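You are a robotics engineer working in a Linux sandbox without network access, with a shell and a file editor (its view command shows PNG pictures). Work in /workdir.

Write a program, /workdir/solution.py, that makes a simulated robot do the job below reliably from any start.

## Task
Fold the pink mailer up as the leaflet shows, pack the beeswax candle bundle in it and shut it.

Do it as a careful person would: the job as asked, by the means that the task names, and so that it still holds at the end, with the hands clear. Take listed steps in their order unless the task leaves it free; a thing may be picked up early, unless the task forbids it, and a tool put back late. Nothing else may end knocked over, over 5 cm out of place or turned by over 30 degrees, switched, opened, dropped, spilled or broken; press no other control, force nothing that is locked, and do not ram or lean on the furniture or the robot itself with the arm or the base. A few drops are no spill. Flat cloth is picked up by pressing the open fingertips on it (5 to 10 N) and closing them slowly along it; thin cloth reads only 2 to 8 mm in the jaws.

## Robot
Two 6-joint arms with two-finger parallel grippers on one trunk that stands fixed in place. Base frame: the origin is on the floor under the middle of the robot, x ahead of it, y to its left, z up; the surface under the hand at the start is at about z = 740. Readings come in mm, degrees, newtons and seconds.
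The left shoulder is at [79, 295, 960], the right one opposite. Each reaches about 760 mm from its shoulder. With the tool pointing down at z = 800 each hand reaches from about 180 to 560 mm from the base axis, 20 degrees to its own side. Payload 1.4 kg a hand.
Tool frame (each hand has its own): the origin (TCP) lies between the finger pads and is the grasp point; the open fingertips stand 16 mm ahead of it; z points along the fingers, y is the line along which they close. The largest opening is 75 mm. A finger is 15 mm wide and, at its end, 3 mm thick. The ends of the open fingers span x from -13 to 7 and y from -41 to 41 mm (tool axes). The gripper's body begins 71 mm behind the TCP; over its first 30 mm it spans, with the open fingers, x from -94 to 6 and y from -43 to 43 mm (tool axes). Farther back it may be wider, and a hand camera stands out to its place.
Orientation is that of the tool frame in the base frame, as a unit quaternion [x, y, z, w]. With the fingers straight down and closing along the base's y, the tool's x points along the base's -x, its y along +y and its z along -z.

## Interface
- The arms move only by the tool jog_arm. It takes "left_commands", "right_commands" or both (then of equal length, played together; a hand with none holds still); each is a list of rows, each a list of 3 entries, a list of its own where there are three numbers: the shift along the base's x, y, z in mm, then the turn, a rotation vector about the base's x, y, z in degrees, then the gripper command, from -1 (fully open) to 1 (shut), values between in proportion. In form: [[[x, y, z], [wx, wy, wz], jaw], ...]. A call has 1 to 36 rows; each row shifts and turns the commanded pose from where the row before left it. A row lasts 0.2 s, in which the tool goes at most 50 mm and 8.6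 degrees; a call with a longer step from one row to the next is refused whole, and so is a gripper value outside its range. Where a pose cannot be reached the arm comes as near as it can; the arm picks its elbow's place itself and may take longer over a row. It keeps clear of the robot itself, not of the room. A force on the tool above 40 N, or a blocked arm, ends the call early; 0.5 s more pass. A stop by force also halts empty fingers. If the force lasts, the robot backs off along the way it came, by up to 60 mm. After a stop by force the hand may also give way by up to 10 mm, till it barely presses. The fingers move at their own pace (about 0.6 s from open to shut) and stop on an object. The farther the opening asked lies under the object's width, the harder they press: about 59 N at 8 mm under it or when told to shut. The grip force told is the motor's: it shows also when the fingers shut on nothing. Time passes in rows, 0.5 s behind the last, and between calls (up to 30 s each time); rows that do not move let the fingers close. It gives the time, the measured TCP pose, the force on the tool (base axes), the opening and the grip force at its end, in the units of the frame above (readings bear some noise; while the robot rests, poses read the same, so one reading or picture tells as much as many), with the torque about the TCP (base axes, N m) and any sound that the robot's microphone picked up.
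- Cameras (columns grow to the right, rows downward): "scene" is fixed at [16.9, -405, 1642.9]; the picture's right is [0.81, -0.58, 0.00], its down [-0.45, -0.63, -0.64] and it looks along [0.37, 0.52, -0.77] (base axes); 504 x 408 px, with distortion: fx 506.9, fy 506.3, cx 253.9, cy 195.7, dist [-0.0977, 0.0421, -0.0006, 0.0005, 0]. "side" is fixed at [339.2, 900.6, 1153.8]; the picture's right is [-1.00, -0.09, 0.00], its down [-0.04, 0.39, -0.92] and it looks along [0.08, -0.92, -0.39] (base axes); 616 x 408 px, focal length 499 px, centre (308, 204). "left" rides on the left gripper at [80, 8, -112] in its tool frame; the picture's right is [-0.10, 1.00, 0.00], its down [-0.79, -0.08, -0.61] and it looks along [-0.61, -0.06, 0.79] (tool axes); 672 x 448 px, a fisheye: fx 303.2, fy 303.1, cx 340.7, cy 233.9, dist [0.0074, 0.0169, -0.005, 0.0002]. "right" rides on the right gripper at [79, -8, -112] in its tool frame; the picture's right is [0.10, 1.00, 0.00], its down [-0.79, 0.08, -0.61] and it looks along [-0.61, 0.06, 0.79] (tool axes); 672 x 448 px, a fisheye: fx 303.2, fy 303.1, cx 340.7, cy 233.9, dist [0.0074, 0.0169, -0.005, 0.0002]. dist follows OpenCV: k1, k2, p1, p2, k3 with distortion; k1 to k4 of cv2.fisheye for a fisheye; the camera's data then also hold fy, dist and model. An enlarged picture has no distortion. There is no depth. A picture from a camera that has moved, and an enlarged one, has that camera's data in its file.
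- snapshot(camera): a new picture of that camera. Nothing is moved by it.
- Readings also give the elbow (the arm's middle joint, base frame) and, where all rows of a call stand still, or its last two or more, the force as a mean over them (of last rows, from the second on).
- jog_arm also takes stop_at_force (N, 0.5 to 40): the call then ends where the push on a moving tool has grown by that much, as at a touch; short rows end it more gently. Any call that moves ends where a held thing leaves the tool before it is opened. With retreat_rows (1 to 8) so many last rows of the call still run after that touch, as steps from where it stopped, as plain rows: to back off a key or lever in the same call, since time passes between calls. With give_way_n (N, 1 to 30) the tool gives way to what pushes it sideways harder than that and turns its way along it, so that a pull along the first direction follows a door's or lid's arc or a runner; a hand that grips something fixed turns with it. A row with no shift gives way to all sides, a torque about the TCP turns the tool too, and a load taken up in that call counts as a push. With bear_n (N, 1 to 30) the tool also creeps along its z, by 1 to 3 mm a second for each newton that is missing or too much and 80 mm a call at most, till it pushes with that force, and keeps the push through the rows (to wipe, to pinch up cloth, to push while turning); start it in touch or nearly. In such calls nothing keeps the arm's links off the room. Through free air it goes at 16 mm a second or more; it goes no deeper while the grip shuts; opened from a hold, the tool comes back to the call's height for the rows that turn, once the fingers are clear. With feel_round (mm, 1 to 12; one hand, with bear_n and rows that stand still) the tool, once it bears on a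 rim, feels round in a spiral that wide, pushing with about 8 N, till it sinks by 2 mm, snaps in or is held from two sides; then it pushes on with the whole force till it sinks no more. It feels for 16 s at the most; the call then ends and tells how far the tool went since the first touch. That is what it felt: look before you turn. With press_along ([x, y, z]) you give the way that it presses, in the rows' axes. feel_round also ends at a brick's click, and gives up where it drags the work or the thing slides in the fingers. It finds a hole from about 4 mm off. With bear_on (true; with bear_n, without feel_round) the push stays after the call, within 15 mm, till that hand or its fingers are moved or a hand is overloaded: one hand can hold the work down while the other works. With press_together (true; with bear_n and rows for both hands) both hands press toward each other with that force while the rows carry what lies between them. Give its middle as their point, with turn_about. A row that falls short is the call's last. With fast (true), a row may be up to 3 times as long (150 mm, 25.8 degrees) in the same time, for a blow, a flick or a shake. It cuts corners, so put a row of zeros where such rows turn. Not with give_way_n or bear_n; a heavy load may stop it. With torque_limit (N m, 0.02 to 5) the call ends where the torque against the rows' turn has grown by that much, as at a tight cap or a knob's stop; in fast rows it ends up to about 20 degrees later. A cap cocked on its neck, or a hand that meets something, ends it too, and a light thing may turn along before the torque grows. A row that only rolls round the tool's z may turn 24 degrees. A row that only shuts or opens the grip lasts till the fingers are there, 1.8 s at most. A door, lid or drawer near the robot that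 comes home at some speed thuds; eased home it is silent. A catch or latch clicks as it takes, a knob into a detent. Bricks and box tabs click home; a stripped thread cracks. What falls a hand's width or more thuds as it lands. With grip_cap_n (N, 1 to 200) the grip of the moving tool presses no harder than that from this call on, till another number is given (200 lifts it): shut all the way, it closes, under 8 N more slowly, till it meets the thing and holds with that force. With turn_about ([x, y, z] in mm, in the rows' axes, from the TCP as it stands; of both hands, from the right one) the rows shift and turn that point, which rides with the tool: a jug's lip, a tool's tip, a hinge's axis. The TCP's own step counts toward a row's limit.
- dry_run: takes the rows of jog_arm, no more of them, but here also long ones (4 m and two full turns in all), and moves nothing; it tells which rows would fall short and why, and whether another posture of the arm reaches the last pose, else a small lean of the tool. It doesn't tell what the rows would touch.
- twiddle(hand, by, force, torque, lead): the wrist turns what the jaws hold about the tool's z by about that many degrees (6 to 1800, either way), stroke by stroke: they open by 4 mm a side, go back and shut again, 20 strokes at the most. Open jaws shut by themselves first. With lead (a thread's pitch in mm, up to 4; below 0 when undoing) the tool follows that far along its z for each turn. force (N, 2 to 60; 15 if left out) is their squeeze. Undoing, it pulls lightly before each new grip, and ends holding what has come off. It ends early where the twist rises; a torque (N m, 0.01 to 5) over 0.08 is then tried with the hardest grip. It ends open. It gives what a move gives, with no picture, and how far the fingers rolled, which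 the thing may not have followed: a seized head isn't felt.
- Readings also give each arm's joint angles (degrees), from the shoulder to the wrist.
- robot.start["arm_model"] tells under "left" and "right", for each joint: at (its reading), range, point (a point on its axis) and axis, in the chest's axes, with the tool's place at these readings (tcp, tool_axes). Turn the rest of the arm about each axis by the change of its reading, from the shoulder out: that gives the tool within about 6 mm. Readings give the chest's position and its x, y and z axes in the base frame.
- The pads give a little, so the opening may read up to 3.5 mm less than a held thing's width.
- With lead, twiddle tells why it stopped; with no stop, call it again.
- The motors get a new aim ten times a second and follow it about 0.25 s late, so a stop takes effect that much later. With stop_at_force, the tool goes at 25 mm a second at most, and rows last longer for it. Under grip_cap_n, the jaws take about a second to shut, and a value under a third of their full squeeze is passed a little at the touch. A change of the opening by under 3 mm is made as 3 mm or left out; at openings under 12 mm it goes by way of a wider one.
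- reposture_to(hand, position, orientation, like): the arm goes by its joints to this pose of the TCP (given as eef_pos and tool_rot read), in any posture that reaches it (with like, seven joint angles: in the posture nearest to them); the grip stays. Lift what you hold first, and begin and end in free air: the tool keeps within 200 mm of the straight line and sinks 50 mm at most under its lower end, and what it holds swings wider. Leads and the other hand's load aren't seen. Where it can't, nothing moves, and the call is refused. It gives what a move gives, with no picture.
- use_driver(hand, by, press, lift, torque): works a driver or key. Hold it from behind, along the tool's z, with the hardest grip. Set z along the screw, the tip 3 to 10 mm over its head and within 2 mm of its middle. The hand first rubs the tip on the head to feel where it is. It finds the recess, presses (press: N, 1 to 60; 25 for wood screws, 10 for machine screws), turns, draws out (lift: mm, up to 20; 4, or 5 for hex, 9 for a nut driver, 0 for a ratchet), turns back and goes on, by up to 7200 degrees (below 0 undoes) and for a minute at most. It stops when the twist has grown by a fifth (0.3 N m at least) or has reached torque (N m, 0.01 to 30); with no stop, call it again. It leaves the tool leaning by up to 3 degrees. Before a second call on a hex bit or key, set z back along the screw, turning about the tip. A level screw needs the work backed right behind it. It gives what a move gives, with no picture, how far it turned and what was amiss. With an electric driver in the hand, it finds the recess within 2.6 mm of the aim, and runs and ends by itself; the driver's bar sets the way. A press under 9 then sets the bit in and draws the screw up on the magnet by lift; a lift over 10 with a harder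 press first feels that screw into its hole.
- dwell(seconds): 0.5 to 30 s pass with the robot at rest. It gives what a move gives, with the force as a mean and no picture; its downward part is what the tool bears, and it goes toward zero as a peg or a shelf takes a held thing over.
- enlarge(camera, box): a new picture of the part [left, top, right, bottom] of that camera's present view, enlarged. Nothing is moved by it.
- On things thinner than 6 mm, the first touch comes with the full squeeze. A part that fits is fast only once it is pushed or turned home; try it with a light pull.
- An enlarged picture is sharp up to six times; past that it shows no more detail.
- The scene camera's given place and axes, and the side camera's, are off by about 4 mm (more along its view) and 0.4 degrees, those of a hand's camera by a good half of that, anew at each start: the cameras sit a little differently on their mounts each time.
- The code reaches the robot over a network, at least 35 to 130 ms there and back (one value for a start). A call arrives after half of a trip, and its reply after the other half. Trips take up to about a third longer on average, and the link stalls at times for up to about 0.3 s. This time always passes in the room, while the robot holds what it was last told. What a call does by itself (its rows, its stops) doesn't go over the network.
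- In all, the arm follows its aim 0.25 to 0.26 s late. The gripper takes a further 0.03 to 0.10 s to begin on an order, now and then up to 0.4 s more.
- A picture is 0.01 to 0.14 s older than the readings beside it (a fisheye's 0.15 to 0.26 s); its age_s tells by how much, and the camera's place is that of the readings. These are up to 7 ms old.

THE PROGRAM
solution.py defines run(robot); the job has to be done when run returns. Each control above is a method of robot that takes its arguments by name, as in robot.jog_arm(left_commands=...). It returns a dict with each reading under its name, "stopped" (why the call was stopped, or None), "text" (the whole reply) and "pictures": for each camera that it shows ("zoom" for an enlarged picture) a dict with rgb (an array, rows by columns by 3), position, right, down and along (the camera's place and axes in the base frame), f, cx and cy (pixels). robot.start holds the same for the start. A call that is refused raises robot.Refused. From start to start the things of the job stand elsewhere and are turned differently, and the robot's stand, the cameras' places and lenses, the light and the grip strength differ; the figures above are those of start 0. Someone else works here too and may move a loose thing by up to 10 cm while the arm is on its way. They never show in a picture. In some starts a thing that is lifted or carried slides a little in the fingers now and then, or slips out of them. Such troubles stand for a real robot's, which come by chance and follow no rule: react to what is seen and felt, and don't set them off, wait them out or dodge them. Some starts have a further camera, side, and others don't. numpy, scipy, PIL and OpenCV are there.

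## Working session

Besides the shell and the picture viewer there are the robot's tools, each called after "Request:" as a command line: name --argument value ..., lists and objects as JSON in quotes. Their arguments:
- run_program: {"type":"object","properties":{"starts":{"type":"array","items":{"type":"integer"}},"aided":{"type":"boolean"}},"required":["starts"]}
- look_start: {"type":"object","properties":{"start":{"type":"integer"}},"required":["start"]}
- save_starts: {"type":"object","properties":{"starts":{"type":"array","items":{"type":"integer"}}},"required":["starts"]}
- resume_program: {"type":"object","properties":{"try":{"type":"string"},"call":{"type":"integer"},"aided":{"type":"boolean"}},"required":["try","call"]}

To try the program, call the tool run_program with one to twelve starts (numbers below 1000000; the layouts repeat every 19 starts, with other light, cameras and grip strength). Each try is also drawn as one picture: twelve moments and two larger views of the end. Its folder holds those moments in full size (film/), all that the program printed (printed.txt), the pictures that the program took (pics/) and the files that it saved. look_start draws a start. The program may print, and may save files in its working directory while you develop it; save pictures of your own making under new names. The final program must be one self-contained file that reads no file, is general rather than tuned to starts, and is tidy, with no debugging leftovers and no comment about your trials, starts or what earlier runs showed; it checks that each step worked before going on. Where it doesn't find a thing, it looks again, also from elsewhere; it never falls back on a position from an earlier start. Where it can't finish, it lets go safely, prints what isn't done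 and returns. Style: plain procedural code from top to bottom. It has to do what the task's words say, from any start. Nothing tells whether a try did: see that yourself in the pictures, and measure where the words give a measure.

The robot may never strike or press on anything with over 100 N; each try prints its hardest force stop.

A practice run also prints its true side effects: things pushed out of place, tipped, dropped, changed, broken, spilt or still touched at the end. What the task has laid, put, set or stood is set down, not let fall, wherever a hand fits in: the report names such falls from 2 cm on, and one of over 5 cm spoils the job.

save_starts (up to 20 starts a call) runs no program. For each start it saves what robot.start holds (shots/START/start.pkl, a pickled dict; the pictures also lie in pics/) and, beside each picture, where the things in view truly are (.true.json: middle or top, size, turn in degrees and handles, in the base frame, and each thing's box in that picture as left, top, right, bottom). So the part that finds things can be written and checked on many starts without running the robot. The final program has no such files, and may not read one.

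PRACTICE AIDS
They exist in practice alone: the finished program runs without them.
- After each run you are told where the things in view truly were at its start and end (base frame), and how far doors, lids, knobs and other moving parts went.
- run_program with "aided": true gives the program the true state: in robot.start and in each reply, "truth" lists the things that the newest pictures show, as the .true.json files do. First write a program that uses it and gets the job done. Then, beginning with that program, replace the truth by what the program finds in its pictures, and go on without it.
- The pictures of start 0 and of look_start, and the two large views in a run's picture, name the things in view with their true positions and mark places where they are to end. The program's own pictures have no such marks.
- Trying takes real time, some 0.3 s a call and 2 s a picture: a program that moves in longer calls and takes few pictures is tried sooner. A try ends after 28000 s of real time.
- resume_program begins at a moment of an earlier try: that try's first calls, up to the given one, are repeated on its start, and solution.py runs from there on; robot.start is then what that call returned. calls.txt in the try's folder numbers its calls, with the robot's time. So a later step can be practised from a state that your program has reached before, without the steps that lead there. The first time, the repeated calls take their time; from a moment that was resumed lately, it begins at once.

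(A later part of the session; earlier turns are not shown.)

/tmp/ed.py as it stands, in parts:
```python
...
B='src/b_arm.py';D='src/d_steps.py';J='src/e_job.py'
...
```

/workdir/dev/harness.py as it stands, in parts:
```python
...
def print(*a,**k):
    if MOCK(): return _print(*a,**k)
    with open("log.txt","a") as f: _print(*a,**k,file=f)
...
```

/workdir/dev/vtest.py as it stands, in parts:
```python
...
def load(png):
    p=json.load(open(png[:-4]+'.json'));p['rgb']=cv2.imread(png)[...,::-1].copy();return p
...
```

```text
truly, parts that move: pink mailer left outer wall turns from 90 (shut) to 0 (open) degrees: -0 at the start, -0.2 to 90.5 on the way, 89.5 at the end; pink mailer front wall turns from 90 (shut) to 0 (open) degrees: 0 at the start, 0 to 147.4 on the way, 89.2 at the end; pink mailer left front ear turns from 90 (shut) to 0 (open) degrees: -0 at the start, -26.2 to 150 on the way, 89.5 at the end; pink mailer back wall turns from 90 (shut) to 0 (open) degrees: -0 at the start, -0.1 to 139.8 on the way, 91.3 at the end; pink mailer left wall top turns from 90 (shut) to 0 (open) degrees: 0 at the start, -0.6 to 107.2 on the way, 84.4 at the end; pink mailer left back ear turns from 90 (shut) to 0 (open) degrees: 0 at the start, -7.7 to 143.4 on the way, 89.5 at the end; pink mailer left inner wall turns from 90 (shut) to 0 (open) degrees: 0 at the start, -1.6 to 112.2 on the way, 94.7 at the end; pink mailer right outer wall turns from 90 (shut) to 0 (open) degrees: -0 at the start, -0 to 90.5 on the way, 89.5 at the end

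start 37: the program ran to its end; ended at 1193 s after 692 calls; force stops 0; side effects: none; picture: runs/097_start37/film.png
truly, at the start (base frame, mm): pink mailer middle [388.0, 251.0, 741.0], turned -62.0 degrees; beeswax candle bundle middle [467.0, -132.0, 757.0], turned -50.0 degrees; pink mailer inside top [391.0, 253.0, 743.0], turned -62.0 degrees; pink mailer front wall middle [318.0, 214.0, 741.0], turned to 0.0 degrees (shut 90.0, open 0.0); pink mailer left front ear middle [264.0, 317.0, 741.0], turned to -0.0 degrees (shut 90.0, open 0.0); pink mailer left outer wall middle [331.0, 359.0, 741.0], turned to -0.0 degrees (shut 90.0, open 0.0); pink mailer left wall top middle [318.0, 384.0, 741.0], turned to 0.0 degrees (shut 90.0, open 0.0); pink mailer left inner wall middle [304.0, 409.0, 741.0], turned to 0.0 degrees (shut 90.0, open 0.0); pink mailer left back ear middle [403.0, 390.0, 741.0], turned to 0.0 degrees (shut 90.0, open 0.0); pink mailer back wall middle [458.0, 288.0, 741.0], turned to -0.0 degrees (shut 90.0, open 0.0); pink mailer right front ear middle [373.0, 112.0, 741.0], turned to -0.0 degrees (shut 90.0, open 0.0); pink mailer right outer wall middle [444.0, 144.0, 741.0], turned to -0.0 degrees (shut 90.0, open 0.0); pink mailer right wall top middle [458.0, 118.0, 741.0], turned to 0.0 degrees (shut 90.0, open 0.0); pink mailer right back ear middle [511.0, 185.0, 741.0], turned to 0.0 degrees (shut 90.0, open 0.0); pink mailer left lid wing middle [480.0, 416.0, 741.0], turned to 0.0 degrees (shut 90.0, open 0.0); pink mailer lid middle [527.0, 325.0, 741.0], turned to -0.0 degrees (shut 90.0, open 0.0)
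truly, at the end (base frame, mm): pink mailer middle [373.0, -12.0, 741.0], turned -87.0 degrees; beeswax candle bundle middle [382.0, -11.0, 760.0], turned 90.0 degrees; pink mailer inside top [377.0, -11.0, 743.0], turned -87.0 degrees; pink mailer right wall top middle [377.0, -104.0, 793.0], turned to 83.9 degrees (shut 90.0, open 0.0); pink mailer right front ear middle [346.0, -106.0, 766.0], turned to 89.5 degrees (shut 90.0, open 0.0); pink mailer right outer wall middle [377.0, -108.0, 767.0], turned to 89.5 degrees (shut 90.0, open 0.0); pink mailer right inner wall middle [377.0, -100.0, 768.0], turned to 95.3 degrees (shut 90.0, open 0.0); pink mailer right lid wing middle [377.0, -96.0, 772.0], turned to 88.8 degrees (shut 90.0, open 0.0); pink mailer right back ear middle [407.0, -103.0, 765.0], turned to 89.5 degrees (shut 90.0, open 0.0); pink mailer left wall top middle [368.0, 81.0, 793.0], turned to 84.7 degrees (shut 90.0, open 0.0); pink mailer left outer wall middle [368.0, 84.0, 767.0], turned to 89.5 degrees (shut 90.0, open 0.0); pink mailer left front ear middle [337.0, 79.0, 766.0], turned to 89.5 degrees (shut 90.0, open 0.0); pink mailer left inner wall middle [369.0, 77.0, 768.0], turned to 94.5 degrees (shut 90.0, open 0.0); pink mailer lid middle [373.0, -12.0, 790.0], turned to 91.1 degrees (shut 90.0, open 0.0); pink mailer left lid wing middle [369.0, 73.0, 772.0], turned to 88.8 degrees (shut 90.0, open 0.0); pink mailer front wall middle [318.0, -14.0, 767.0], turned to 89.1 degrees (shut 90.0, open 0.0)
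truly, parts that move: pink mailer front wall turns from 90 (shut) to 0 (open) degrees: 0 at the start, 0 to 148.4 on the way, 89.1 at the end; pink mailer left front ear turns from 90 (shut) to 0 (open) degrees: -0 at the start, -27.8 to 146.9 on the way, 89.5 at the end; pink mailer left outer wall turns from 90 (shut) to 0 (open) degrees: -0 at the start, -0.1 to 90.6 on the way, 89.5 at the end; pink mailer left wall top turns from 90 (shut) to 0 (open) degrees: 0 at the start, -0.1 to 107.5 on the way, 84.7 at the end; pink mailer left inner wall turns from 90 (shut) to 0 (open) degrees: 0 at the start, -0.1 to 111.2 on the way, 94.5 at the end; pink mailer left back ear turns from 90 (shut) to 0 (open) degrees: 0 at the start, -7.5 to 143.1 on the way, 89.5 at the end; pink mailer back wall turns from 90 (shut) to 0 (open) degrees: -0 at the start, -0.1 to 139.7 on the way, 91.4 at the end; pink mailer right front ear turns from 90 (shut) to 0 (open) degrees: -0 at the start, -27.8 to 145.9 on the way, 89.5 at the end
```

```bash
cd /workdir; python3 dev/sumlog.py 'runs/097_*' | cut -c1-330 | head -60; grep -n -A45 "== fold_lid_flaps" runs/097_start34/log.txt | cut -c1-200
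```

```text
start19 |f@3 |c@41 |cb@65 P11 P56 |bring_blank@153 |cal2@185 |raise_front@215 P14 P59 |raise_back@355 |turn_mailer@374 |ears1@442 |fold_ears@515 <click,click> |side1@631 <click,click> |side2@758 SF66l SF67s {folding the left wing: the mailer is not seen where it should be} |fold_lid_flaps@963 |pack_bundle@1006 |close_mailer@1228
start23 |f@2 |c@36 |cb@60 P54 P67 |bring_blank@162 |cal2@194 P12 P54 P62 |raise_front@313 P54 |raise_back@420 |turn_mailer@440 |ears1@519 |fold_ears@605 <click,click> |side1@724 <click,click> |side2@884 |fold_lid_flaps@1034 |pack_bundle@1076 |close_mailer@1162
start24 |f@3 |c@38 |cb@61 P6 P56 |bring_blank@160 |cal2@192 P0x2 P3 Px P11 P53 |raise_front@408 P12 P58 |raise_back@538 |turn_mailer@558 |ears1@624 |fold_ears@698 <click,click> |side1@814 <click,click> |side2@936 |fold_lid_flaps@1089 |pack_bundle@1133 !!["right hand out of reach, approached as far as {shutting the lid: a move en
start28 |f@3 |c@40 |cb@62 P55 |bring_blank@156 |cal2@188 P8 P56 |raise_front@288 P52 |raise_back@397 |turn_mailer@417 |ears1@485 |fold_ears@574 <click,click> |side1@696 <click,click> |side2@826 |fold_lid_flaps@982 |pack_bundle@1048 |close_mailer@1138
start29 |f@3 |c@37 |cb@58 P8 P58 STOPL127 |bring_blank@193 |cal2@224 P9 P52 P63 |raise_front@351 P19 P60 |raise_back@486 |turn_mailer@505 |ears1@571 |fold_ears@657 <click,click> |side1@767 <click,click> |side2@892 |fold_lid_flaps@1040 |pack_bundle@1082 |close_mailer@1166
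start30 |f@3 |c@39 |cb@62 P12 P58 STOPL93 |bring_blank@170 |cal2@200 |raise_front@232 Px P60 |raise_back@367 |turn_mailer@386 |ears1@451 |fold_ears@523 <click,click> |side1@635 <click,click> |side2@760 |fold_lid_flaps@907 |pack_bundle@948 |close_mailer@1108
start32 |f@3 |c@40 |cb@62 P52 P65 STOPL138 |bring_blank@202 |cal2@234 P9 P54 |raise_front@330 P12 P57 |raise_back@464 |turn_mailer@483 LEAN508 |ears1@550 |fold_ears@623 <click,click> |side1@735 <click,click> |side2@905 |fold_lid_flaps@1056 |pack_bundle@1101 {shutting the lid: the right hand cannot reach [500.  61. 960.]} |close_
start33 |f@3 |c@39 |cb@61 !!5.1 ['stopped in row 5 (left hand): the arm was {fetching the blank: a move ended early: stopped in row 5 (left hand): } P52 P75 |bring_blank@228 |cal2@259 P9 P56 |raise_front@353 P54 |raise_back@457 |turn_mailer@476 |ears1@543 |fold_ears@614 <click,click> |side1@727 <click,click> |side2@829 |fold_lid
start34 |f@3 |c@41 |cb@63 P14 P56 |bring_blank@163 |cal2@195 |raise_front@226 P14 P59 |raise_back@360 |turn_mailer@379 |ears1@458 |fold_ears@530 <click,click> |side1@765 <click,click> |side2@867 |fold_lid_flaps@1018 {packing the bundle: a finger came down on the bundle}x4 STOPR4150 TROUBLE packing the bundle did not work
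start35 |f@3 |c@40 |cb@65 P13 P53 P63 |bring_blank@185 |cal2@217 |raise_front@247 P13 P58 |raise_back@382 |turn_mailer@400 |ears1@466 |fold_ears@538 <click,click> |side1@681 <click,click> |side2@809 |fold_lid_flaps@957 |pack_bundle@1001 |close_mailer@1085
start36 |f@3 |c@40 |cb@64 P10 P59 |bring_blank@156 |cal2@189 |raise_front@220 P53 |raise_back@328 |turn_mailer@348 |ears1@406 |fold_ears@504 <click,click> |side1@643 <click,click> |side2@957 |fold_lid_flaps@1114 |pack_bundle@1158 |close_mailer@1249
start37 |f@2 |c@37 |cb@60 P10 P51 P72 |bring_blank@165 |cal2@197 |raise_front@228 P53 |raise_back@334 |turn_mailer@353 |ears1@419 |fold_ears@492 <click,click> |side1@724 <click,click> |side2@830 |fold_lid_flaps@1034 |pack_bundle@1107 |close_mailer@1193
235:== fold_lid_flaps call 560
236-bundle [ 397.8 -349.5] 179 True (397.0, -350.0, 757.0, 180.0) packing_grip [ 397.4 -348.3]
237-bundle grip 50.9
238-put e[-8.5 9.3 14.2] r[2.1 2.2 0.1] F[ 2 -2 11] w50.9 g15
239-inside [8.4 6.3] 90.03426522691207 True [13.2  6.5 19. ]
240-e[ 2 12.4 5.5] r[ 2.7 -0.4 0.1] F[2 5 2] w2.6 g57
241-[1078] carried: lid=-20 tu=51? rw=89? lw=90 | box [ 19 -13   4] -1 tilt 2
242-e[ 2.7 13.2 3.9] r[ 2.5 -0.6 0.7] F[3 5 0] w2.6 g57
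243-inside [  8.8 -20.2] 89.70844105948095 True [ 14.4 -22.8  19. ]
244-bundle grip 57.1
245-put e[-0  0  1.6] r[-0.2 0.2 0 ] F[ 1 -1 4] w57.1 g10
246-inside [  9.5 -22.7] 87.91518507410235 True [ 14.  -27.5  19. ]
247-e[-1.6 7.3 0.9] r[1.6 0.2 0.2] F[ 2 6 -0] w52.6 g57
248-[1136] carried: lid=-20 tu=51? rw=89? lw=90 | box [ 12 -74   1] 2
249-e[-2.7 5.6 -1.2] r[1.3 0.3 0.1] F[ 4 4 -2] w52.6 g57
250-  see 86 l level 2 [4. 4.] [(0, 103, 84), (1, 92, 80), (2, 183, 4)]
251-e[-1.9 5.9 0.1] r[1.1 0.4 0.3] F[ 4 5 -2] w52.6 g57
252-[1156] carried: lid=-20 tu=51? rw=89? lw=90 | box [8 8 2] -6
253-e[-2.1 0.9 -1.6] r[0.8 0.8 0 ] F[-5 -4 -0] w52.6 g57
254-  see 88 l level 2 [3. 4.] [(0, 102, 104), (1, 107, 101), (2, 194, 4)]
255-e[-2.7 5.5 0.9] r[1.1 0.2 0.5] F[ 3 4 -2] w52.6 g57
256-[1176] carried: lid=-20 tu=51? rw=89? lw=90 | box [ 3 10  3] -4 tilt 1
257-e[-2.8 1 -0.9] r[ 0.6 1 -0.2] F[-4 -4 -0] w52.6 g57
258-  see 90 l level 2 [3. 4.] [(0, 102, 100), (1, 102, 102), (2, 198, 4)]
259-e[-2.2 4.5 0.1] r[1 0.5 0.4] F[ 2 3 -2] w52.6 g57
260-[1197] carried: lid=-20 tu=51? rw=89? lw=90 | box [8 8 2] -4
261-e[-3.2 0.1 -2.4] r[0.7 0.7 0.2] F[-5 -3 -1] w52.6 g57
262-  see 92 l level 2 [4. 4.] [(0, 103, 106), (1, 106, 104), (2, 187, 4)]
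263-e[-2.6 3.9 -0.3] r[1 0.2 0.5] F[ 4 3 -2] w52.6 g57
264-[1217] carried: lid=-20 tu=51? rw=89? lw=90 | box [ 3 10  3] -4 tilt 1
265-e[-5.3 0.3 -1.8] r[0.5 1.1 0.3] F[-4 -4 -1] w52.6 g57
266-  see 94 l level 2 [3. 4.] [(0, 97, 98), (1, 96, 96), (2, 185, 6)]
267-e[-2.5 5.5 1.5] r[1.1 0.3 0.2] F[4 3 0] w52.6 g57
268-[1236] carried: lid=-19 tu=51? rw=89? lw=90 | box [9 9 2] -4
269-e[-2.1 0.2 -1.3] r[ 0.6 0.8 -0 ] F[-4 -4 0] w52.6 g57
270-  see 96 l level 2 [3. 4.] [(0, 103, 104), (1, 106, 102), (2, 197, 5)]
271-e[-2.9 4.6 -0.3] r[0.8 0.5 0.3] F[ 4 4 -2] w52.6 g57
272-[1257] carried: lid=-19 tu=51? rw=89? lw=90 | box [4 9 2] -4
273-e[-5.2 0.3 -3.1] r[0.6 0.9 0.4] F[-4 -3 -0] w52.6 g57
274-  see 98 l level 2 [3. 4.] [(0, 112, 82), (1, 95, 112), (2, 183, 5)]
275-e[-1.2 4.9 0.8] r[1 0.2 0.7] F[ 4 3 -2] w52.6 g57
276-[1277] carried: lid=-19 tu=51? rw=89? lw=90 | box [10  9  2] -4
277-e[-1.9 1 -1.8] r[0.6 0.9 0.3] F[-4 -4 -0] w52.6 g56
278-  see 100 l level 2 [4. 4.] [(0, 101, 91), (1, 107, 89), (2, 201, 5)]
279-e[-3.4 4.6 -0.3] r[0.8 0.4 0.3] F[ 4 4 -2] w52.6 g58
280-[1297] carried: lid=-19 tu=51? rw=89? lw=90 | box [2 9 2] -4 tilt 1
```

```bash
cd /workdir && sed -n 420,625p src/d_steps.py; ls runs/097_start34 | head -30; grep -n -E "^(59[0-9]|58[0-9]|57[0-9]|60[0-9])\b" runs/097_start34/calls.txt | cut -c1-170
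```

```text
    move({"left": [grip(0, 66)]}, step=10, free=True)
    move({"left": [grip(0, 0)]}, rest=5)
    return 24


def swing_back():
    """Swings the lid over by its tuck; the other hand holds the base down, then keeps it from sliding."""
    park()
    if angle("back") + angle("lid") < 10:
        fold_to("tuck", 26, pinch_across, flap_at("tuck", 10, 0))
    if not (swing_way(28) and within_reach("right", [at(1, (15, -58, 0), 0, (0, -58), push=(0, 0, -9))])):
        fetch_blank()
        park()
    hold("right", 1, (25, 28), 0, (0, -25), 15)
    start, radius = int(np.clip(angle("back"), 0, 72)), grip_tuck()
    move({"left": [on_tuck(radius, a, 0, min(a / 6, 2)) for a in range(start, 85, 6)]}, step=18, rest=0)
    move({"left": [on_tuck(radius, a) for a in range(78, 40, -6)]}, step=18)
    show('lid')  #D
    let_go("right")
    for name, degrees in (("back", 38), ("lid", 3), ("tuck", 48)):
        expect(name, degrees, 5)
    hold("right", 1, (15, -58), 0, (0, -58), 8)
    way = swing_way(radius)
    if not way:
        raise Trouble("the lid is out of reach")
    move({"left": way[0][:14]}, step=18)
    let_go("right")
    move({"left": way[0][14:]}, step=12)
    wait(7)
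    show('back');print(err('left'))  #D
    move({"left": way[1]}, step=18, rest=0)
    move({"left": [on_tuck(radius, 88, gap=70)]}, rest=2)
    move({"left": [on_tuck(radius + 20, 88, -4), on_tuck(radius + 45, 84, -12)]}, rest=2)
    bent("back", 81, 6, 8)
    expect("tuck", 0, 12)
    look("left")


def worker(side):
    """The hand on that side of the mailer while the lid is at the far side."""
    return "right" if side > 0 else "left"


def named(side, part):
    return worker(side) + " " + part


def shift_mailer():
    """Carries the mailer back to its place by the front wall, on a way that keeps the wrist clear of the lid."""
    side = -1 if value("place")[1] > -15 else 1
    way = [at(side, (110, -105, 150), 180), at(side, (35, -90, 120), 180)]
    move({worker(side): way})
    carry(worker(side), flap_at("front", 35 * side, 90 + 90 * side), S["facing"])
    move({worker(side): [at(side, (35, -90, 120), 180), at(side, (110, -105, 150), 180)]})


def face_mailer():
    """Parks the hands and brings the mailer back to its place, should it have strayed."""
    park()
    ensure("shifting the mailer", lambda tries: lies_at(S["facing"], tries), shift_mailer)
    park()


def hold_base(side, work="wall"):
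    """The hand from the other side holds the base down, in a stance that leaves room for that work."""
    stances = dict(wall=((-33, -8), 10, (-35, -12)), wing=((-25, -8), -10, (-25, -9)), tuck=((-22, -12), -15, (-34, -10)))
    if S["hold"] != (side, work):
        face_mailer()
        hold(worker(-side), side, *stances[work], 12)
        S["hold"] = side, work


def on_ear(side, wall, degrees, off=0, force=0):
    """Shut fingertips low on the outer face of a wall's ear that is turned in by that angle."""
    k = 1 if wall == "back" else -1
    up = np.array([0, k * cos(angle(wall)), sin(angle(wall))])
    outside = np.array([0, k * sin(angle(wall)), -cos(angle(wall))])
    along = cos(degrees) * np.array([1, 0, 0]) - sin(degrees) * outside
    face = sin(degrees) * np.array([1, 0, 0]) + cos(degrees) * outside
    point = np.array([92.4, k * 54, CARD / 2]) + 32 * along + 14 * up + (7 + off) * face
    lean = (33, np.clip(5 - degrees / 2.5, -28, 5 - off / 3)) if wall == "back" else (32, degrees / 15 - 10)
    return at(side, point, 28, lean, push=-force * face * [1, 1, 0])


def fold_ear(side, wall):
    hand, name = worker(side), named(side, wall + " ear")
    hold_base(side)
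    start = angle(name) - 4
    hover(hand, lambda: drawn_back(on_ear(side, wall, start, 14), 80))
    move({hand: [on_ear(side, wall, start, 14)]}, step=15, free=True)
    way = [on_ear(side, wall, a, force=min(1.5, (a - start) / 20)) for a in np.linspace(start, 148, 16)]
    for k in range(0, 16, 4):
        move({hand: way[k:k + 4]}, step=8, rest=0)
        show(name, only=(name, wall));print(err(hand))  #D
    wait(4)
    move({hand: [on_ear(side, wall, a) for a in np.linspace(140, 80, 7)] + [on_ear(side, wall, 80, 25)]}, step=12)
    move({hand: [raised(hand, 70)]}, rest=2)
    bent(wall, angle(wall) - 5, 5)
    look(hand, *({name: degrees} for degrees in (86, 60, 30, 0)))


def flatten(hand, flap):
    """Presses a raised flap back on the table."""
    spot = flap["crease"] + 0.65 * flap["length"] * cos(angle(flap["name"])) * flap["out"]
    move({hand: [at(1, (*spot, 70), flap["roll"]), at(1, (*spot, 30), flap["roll"])]})
    spot = flap["crease"] + 0.65 * flap["length"] * flap["out"]
    move({hand: [at(1, (*spot, 8), flap["roll"]), at(1, (*spot, 2), flap["roll"], push=(0, 0, -8))]}, step=5)
    wait(6)
    move({hand: [raised(hand, 1), raised(hand, 70)]}, step=15, rest=2)
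    bent(flap["name"], 20, 6)
    look(hand)


def ray(degrees):
    return np.array([cos(degrees), 0, sin(degrees)])


def under_side(side, degrees, off=0, height=0, push=(0, 0, 0)):
    """The outer finger's pad at the end of a side flap that stands at that angle."""
    point = (95.7 + off, 0, height) + np.interp(degrees, (20, 70), (108, 97)) * ray(degrees)
    return at(side, point, 90, (12, -degrees / 2.5), 45, (1, 0), push)


def lift_side(side):
    """Takes the end of a side flap up by the friction of a finger's pad."""
    hand, name = worker(side), named(side, "outer")
    hold_base(side)
    hover(hand, lambda: under_side(side, 0, 10, 70))
    bear(other(hand), 16)
    move({hand: [under_side(side, 0, 10, 25)]})
    move({hand: [under_side(side, 0, 10, 6)]}, step=7, free=True)
    move({hand: [under_side(side, 0, 10, 0, (0, 0, -4)), under_side(side, 0, push=(-7, 0, -3))]}, step=3)
    way = [under_side(side, a, push=(np.interp(a, (10, 70), (-7, -2)), 0, 0)) for a in range(2, 80, 4)]
    move({hand: way[:3]}, step=2, rest=0)
    move({hand: way[3:6]}, step=4, rest=0)
    move({hand: way[6:]}, step=8)
    show('lift', only=('outer', 'top', 'inner'))  #D
    move({hand: [under_side(side, a) for a in (70, 60, 50)] + [under_side(side, 45, 30)]}, step=15)
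    move({hand: [raised(hand, 60)]}, rest=2)
    bear(other(hand), 11)
    bent(name, 35, 10)
    for part in ("top", "inner"):
        expect(named(side, part), 4, 4)
    look(hand)


def folded(side, name, point, folds):
    """Where a point of a panel lies with these folds; both points are mirrored in u where side is -1."""
    point = np.array(point) * [side, 1, 1]
    for hinge in hinges_of(name)[::-1]:
        panel = PANELS[hinge]
        fold = about(panel["axis"], np.radians(folds.get(hinge, angle(hinge))))
        point = panel["crease"] + fold @ (point - panel["crease"])
    return point * [side, 1, 1]


def behind_wall(side, wall, degrees, off=0):
    """Shut fingertips behind the end of the front wall, or behind the wing that the back wall carries."""
    if wall == "front":
        return at(side, folded(side, wall, (86, -94, -5 - off), {wall: degrees}), 28, (33, -14))
    return at(side, folded(side, named(side, "wing"), (110, 150, -7 - off), {wall: degrees}), 28, (35, 0))


def square_wall(side, wall):
    """Pushes a wall upright again."""
    hold_base(side)
    hand, start = worker(side), angle(wall)
    hover(hand, lambda: drawn_back(behind_wall(side, wall, start, 16), 50))
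    move({hand: [behind_wall(side, wall, start, 16)]}, step=15, free=True)
    move({hand: [behind_wall(side, wall, start), behind_wall(side, wall, 95, -2)]}, step=6, rest=2)
    show('squared', only=(wall, 'lid','wing'));print(err(hand))  #D
    move({hand: [behind_wall(side, wall, 80, 16), drawn_back(behind_wall(side, wall, 80, 16), 50)]}, step=12, rest=2)
    bent(wall, 87, 4)
    expect(named(side, "wing"), angle(named(side, "wing")), 8)
    look(hand)


def on_side(side, outer, turn, radius, lean, spare, push=(0, 0), off=0):
    """The inner fingertip on a side flap that is turned in at its top; the outer pad is behind that crease."""
    reach = radius * ray(outer + turn) + (4.3 + off) * ray(outer + turn - 90)
    point = (95.7, -12, CARD / 2) + 51 * ray(outer) + reach
    gap = max(1.5 + reach @ ray(180 - lean) + spare, 0)
    return at(side, point, 90, (lean, np.interp(lean, (24, 45), (-29, -16))), gap, (-1, 0), (push[0], 0, push[1]))


def over_side(side, turn):
    """The inner fingertip on the inner wall, rolled over by that angle; the outer one backs the outer wall."""
    point = (96, -12, 56) + 7 * ray(92 + turn / 2) + np.interp(turn, (110, 160), (37, 51)) * ray(90 + turn)
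    lean = (np.interp(turn, (100, 165), (20, 3)), -29)
    return at(side, point, 90, lean, (97 - point[0]) / cos(lean[0]), (-1, 0), (-4, 0, -5))


def behind_side(side, outer, off=0):
    """The outer fingertip behind the outer wall, the inner one high over the inner wall."""
    point = (95.7, -12, CARD / 2) + 42 * ray(outer) + (2 + off) * ray(outer - 90)
    lean = np.interp(outer, (55, 90), (38, 24))
    return at(side, point, 90, (lean, np.interp(lean, (24, 45), (-29, -16))), 66, (1, 0))


def wedged(side, press):
    """The inner fingertip pushes the inner wall's foot outward, against the outer pad on the wall's top corner."""
    goal = at(side, (88.5, -14, 8), 90, (-6, -23), 13, (-1, 0), (3, 0, -press))
    goal["push"][3:] -= 450 * side * box_frame()[0][:, 1]
    return goal


calls.txt
ck_bring_blank.pkl
ck_cal2.pkl
ck_calibrate.pkl
ck_clear_bundle.pkl
ck_ears1.pkl
ck_find_mailer.pkl
ck_fold_ears.pkl
ck_fold_lid_flaps.pkl
ck_raise_back.pkl
ck_raise_front.pkl
ck_side1.pkl
ck_side2.pkl
ck_turn_mailer.pkl
film
film.png
log.txt
pics
printed.txt
see_001.pkl
see_002.pkl
see_003.pkl
see_004.pkl
see_005.pkl
see_006.pkl
see_007.pkl
see_008.pkl
see_009.pkl
see_010.pkl
see_011.pkl
570:570 1040.8 s jog_arm
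571:571 1040.9 s snapshot
572:572 1047.6 s jog_arm
573:573 1049.0 s jog_arm
574:574 1049.7 s jog_arm
575:575 1050.5 s jog_arm
576:576 1051.3 s jog_arm
577:577 1052.6 s jog_arm
578:578 1054.2 s jog_arm
579:579 1055.7 s jog_arm
580:580 1057.3 s jog_arm
581:581 1058.9 s jog_arm
582:582 1059.0 s snapshot
583:583 1060.3 s jog_arm
584:584 1064.1 s jog_arm
585:585 1068.5 s jog_arm
586:586 1070.3 s jog_arm
587:587 1070.4 s snapshot
588:588 1071.7 s jog_arm
589:589 1073.5 s jog_arm
590:590 1075.7 s jog_arm
591:591 1078.0 s jog_arm
592:592 1079.5 s jog_arm
593:593 1081.3 s jog_arm
594:594 1081.4 s snapshot
595:595 1083.1 s jog_arm
596:596 1086.9 s jog_arm
597:597 1090.9 s jog_arm
598:598 1091.0 s snapshot
599:599 1092.8 s jog_arm
600:600 1094.2 s jog_arm
601:601 1095.4 s jog_arm
602:602 1097.0 s jog_arm
603:603 1103.8 s jog_arm
604:604 1105.0 s jog_arm
605:605 1106.2 s jog_arm
606:606 1107.0 s jog_arm
607:607 1108.0 s jog_arm
608:608 1108.8 s jog_arm
609:609 1110.0 s jog_arm
```

```bash
cd /workdir && ls runs/097_start34/pics | sed -n 76,88p; cat > /tmp/pv.py <<'E'
import sys,pickle,numpy as np,cv2
ims=[]
for f in sys.argv[2:]:
    A,B,p,T,*a=pickle.load(open(f,'rb'));im=(255*(p['rgb'][...,::-1]/255.)**.75).astype('u1').copy();im=cv2.resize(im,(672,448))
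    cv2.putText(im,f[-11:]+' '+p['name'],(5,15),0,.5,(0,255,255));ims.append(im);print(f,p['name'],T['box'],T.get('bundle'),B['mean'][B['slot']['place']].round())
while len(ims)%2: ims.append(ims[0]*0)
cv2.imwrite(sys.argv[1],np.vstack([np.hstack(ims[i:i+2]) for i in range(0,len(ims),2)]))
E
cd runs/097_start34; python3 /tmp/pv.py /tmp/a.png see_07[7-9].pkl see_08[0-2].pkl
```

```text
1125_left.png
1129_left.json
1129_left.png
112_left.json
112_left.png
1136_left.json
1136_left.png
1140_left.json
1140_left.png
1147_left.json
1147_left.png
114_left.json
114_left.png
see_077.pkl right (384.0, 4.0, 741.0, -88.0, 0) (397.0, -350.0, 757.0, 180.0) [380.   5. -88.]
see_078.pkl right (385.0, 3.0, 741.0, -88.0, 0) (397.0, -350.0, 757.0, 180.0) [383.   7. -88.]
see_079.pkl left (385.0, 3.0, 741.0, -88.0, 0) (389.0, -349.0, 780.0, 180.0) [385.   6. -88.]
see_080.pkl right (398.0, 13.0, 741.0, -88.0, 0) (405.0, 0.0, 760.0, -89.0) [385.   5. -88.]
see_081.pkl left (398.0, 13.0, 741.0, -88.0, 0) (405.0, 0.0, 760.0, -89.0) [397.  15. -89.]
see_082.pkl left (388.0, -2.0, 741.0, -91.0, 0) (365.0, -16.0, 760.0, -92.0) [376.   0. -90.]
```

View /tmp/a.png

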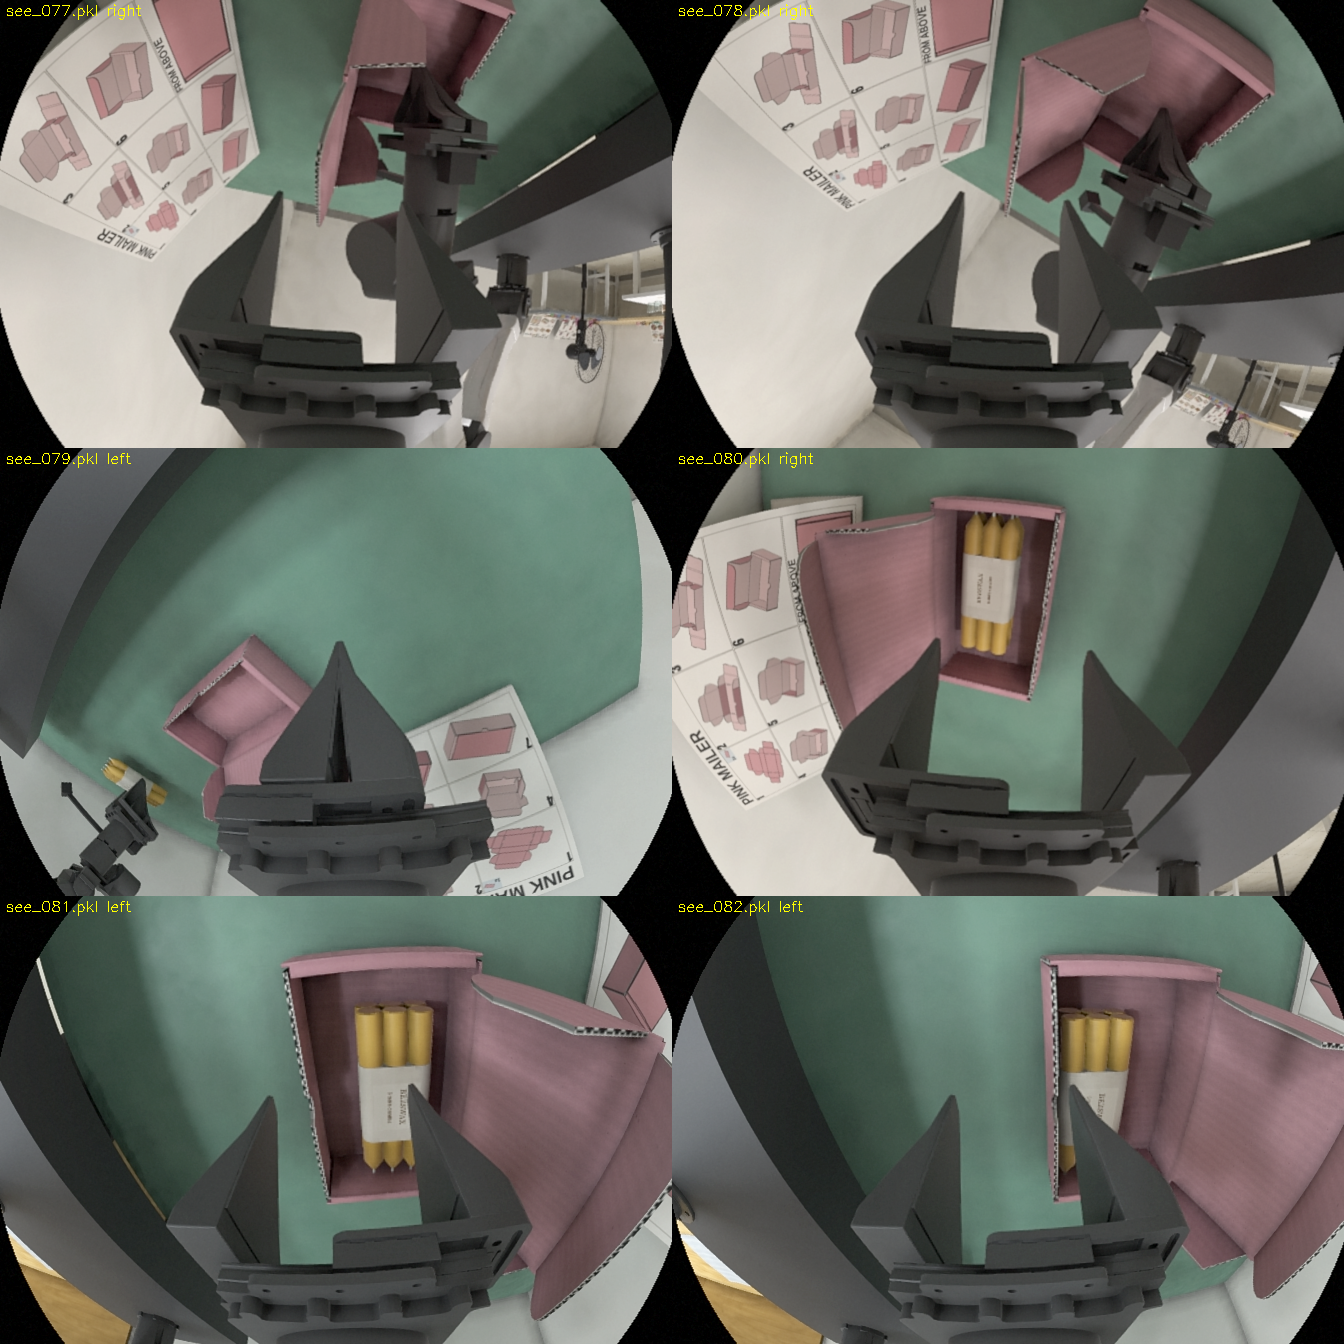

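```bash
cd /workdir && grep -A75 "== side2" runs/097_start24/log.txt | cut -c1-180 | grep -v "^e\[" ; grep -B14 "== side2" runs/097_start24/log.txt | cut -c1-180
```

```text
== side2 call 540
hold e[ 0.6 -4.2 -0.5] r[-0.9 -0.2 -0.3] F[ 3 -3 16] w0.0 g38
[966] left wing: lid=6 lw=15/2
[969] left wing: lid=6? lw=86/2
[973] left wing: lid=1/7 lw=122/2
[977] left wing: lid=-1/7 lw=151/2
  see 82 l level 0 [-4. 12.] [(0, 187, 7)]
hold e[ 0.3 -1.3 1 ] r[-0.7 -0.1 0.1] F[-2 -1 18] w0.0 g37
  see 83 r level 0 [-1. 15.] [(0, 96, 20), (1, 110, 33), (2, 105, 26)]
[1020] right wing: lid=5? rw=20/1
[1024] right wing: lid=5? rw=78/1
[1028] right wing: rw=120/1
[1032] right wing: rw=148/1
  see 84 r level 0 [-1. 12.] [(0, 160, 10), (0, 124, 11), (0, 161, 10), (0, 162, 8)]
  see 85 l level 0 [-4. 12.] [(0, 154, 7)]
hold e[ 0.4 -0.9 2.3] r[-0.6 0.4 0.3] F[-3 -3 18] w0.0 g36
[1069] gripped: lid=3 lw=89 rw=88 tu=6/-5
[1073] leant: lid=-4/4 lw=89 rw=88 tu=58/-5
[1077] back: ba=84/88 lid=-39/4 lw=89? rw=88 tu=96/-5 | box [-2 10  1] 0
[1089] end: lid=-20 lw=89 rw=88 tu=52 | box [-3 10  1] 0
== fold_lid_flaps call 632
bundle [ 388. -353.] 180 True (409.0, -346.0, 757.0, 0.0) packing_grip [ 386.9 -352.7]
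bundle grip 50.8
put e[-0.5 -0.6 7 ] r[0.4 0.3 0.2] F[ 3 -5 6] w50.8 g15
inside [-6.3  9.8] 88.71483926162733 True [-5.8 10.1 19. ]
[1133] end: lid=-20 lw=89 rw=88 tu=52 | box [-4 11  1] -0
== pack_bundle call 657
  see 90 l level 0 [-4. 12.] [(0, 162, 8)]
[1142] stop: lid=-20 lw=89 rw=88 tu=52 | box [-4 12  1] 0
[1160] [np.float64(25.0), 64, 3, 0]: ba=92/88 lid=23/-19 lw=89 rw=88 tu=73/51 | box [3 5 1] 0
[1165] [np.float64(40.0), 74, 3, 0]: ba=92/88 lid=40/-19 lw=89 rw=87 tu=77/51 | box [3 5 1] 0
[1172] [np.float64(50.0), 87, 4, 0]: lid=56/-19 lw=89 rw=88 tu=91/51 | box [3 8 1] 0
[1175] [np.float64(52.0), 100, 4.5, 0]: lid=59/-19 lw=89 rw=88 tu=100/51 | box [1 7 1] -1
[1179] [np.float64(54.0), 112, 5, 1]: lid=59/-19 lw=89 rw=88 tu=113/51 | box [1 8 1] -1
[1183] [63, 113, 5, 3]: lid=27/-19 lw=82/90 rw=88 tu=101/51 | box [ 7 10  1] 2
  !! 1189.3 ['stopped in row 1 (right hand): the held thing left the tool; the commanded pose is now the measured one'] [-0.3, -0.5, 0.6] [-0.6, -1.2, 2.1]
[1191] [72, 111, 5, 3]: lt=92/86 li=88/94 lid=35/-19 lw=82/90 rw=87 tu=68/51 | box [ 6 -3  1] 0
[1194] turned: lt=92/86 li=88/94 lid=12/-19 lw=79/90 rw=87 tu=80/51 | box [  9 -10   2] 4
[1195] pressed: lt=92/86 li=88/94 lid=14/-19 lw=78/90 rw=87 tu=86/51 | box [ 10 -10   8] 4 tilt 7
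  !! 1204.8 ['stopped in row 11 (right hand): the held thing left the tool; the commanded pose is now the measured one'] [0.6, -0.9, 0.6] [-0.2, -0.7, -0.7]
[1206] free: lt=92/86 li=88/94 lid=3/-19 lw=78/90 rw=87 tu=57/51 | box [ 19 -37   1] 10
outline 110.11524963378906 294.9766845703125
  see 92 r lw 78/90(1)
  see 93 l lid 7/-1(1) tu 67/53(1) lw 78/90(1)
[1241] carried: lt=92/86 li=88/94 lid=13/-1 lw=78/90 rw=87? tu=62/53 | box [-1 55  2] -11
  see 94 l tu 62/54(2) level 0 [-1. 14.] [(0, 201, 36)]
  see 95 l tu 62/56(1) level 0 [-3. 13.] [(0, 138, 12)]
[1264] stop: lt=92/86 li=88/94 lid=13 lw=78 rw=87 tu=62/56 | box [-3 13  1] -0
[1274] [np.float64(29.71949785546498), 64, 3, 0]: lt=92/86 li=88/94 lid=29/16 lw=78 rw=87 tu=71/57 | box [-3 11  1] 0
[1278] [np.float64(40.0), 74, 3, 0]: lt=92/86 li=88/94 lid=31/16 lw=78 rw=87 tu=90/57 | box [-3 10  1] 0
  !! 916.0 ['heard: click, click']
[916] dragged: lo=90/33 lt=81/5 li=99/5 ro=90 rt=84 ri=95
e[-3.1 -3 -1.9] r[-1.1 0.9 -0.7] F[ 1 -3 4] w13.2 g3
[917] dragged: lo=90/33 lt=81/5 li=99/5 ro=90 rt=84 ri=95
e[-2.9 -3.9 -3.9] r[-1.3 1 -0.5] F[ 2 -1 8] w13.2 g2
[918] dragged: lo=90/33 lt=81/5 li=99/5 ro=90 rt=84 ri=95
e[-2.3 -4.8 -4.6] r[-1.4 0.9 -0.5] F[ 3 0 11] w13.2 g2
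  see 78 l lfe 90/76(1)
[926] seated: fr=89 lfe=90/76 lo=90 lt=82/75 ba=89 li=98/106 rfe=90 lbe=90 ro=90 rt=84 rbe=90 ri=95
[932] 6: lo=90 lt=82/75 li=97/106 ro=90 rt=84 ri=95
e[-1.8 -5.5 -1.2] r[-1.5 -0.2 -0.1] F[-0 -2 12] w0.0 g36
[934] 15: lo=90 lt=84/75 li=96/106 ro=90 rt=84 ri=95
e[-1.9 -8.6 -3.3] r[-1.9 -0.3 -0.6] F[-0 -1 20] w0.0 g37
[936] end: lid=4? tu=-4? | box [-2  9  1] 0
== side2 call 540
```

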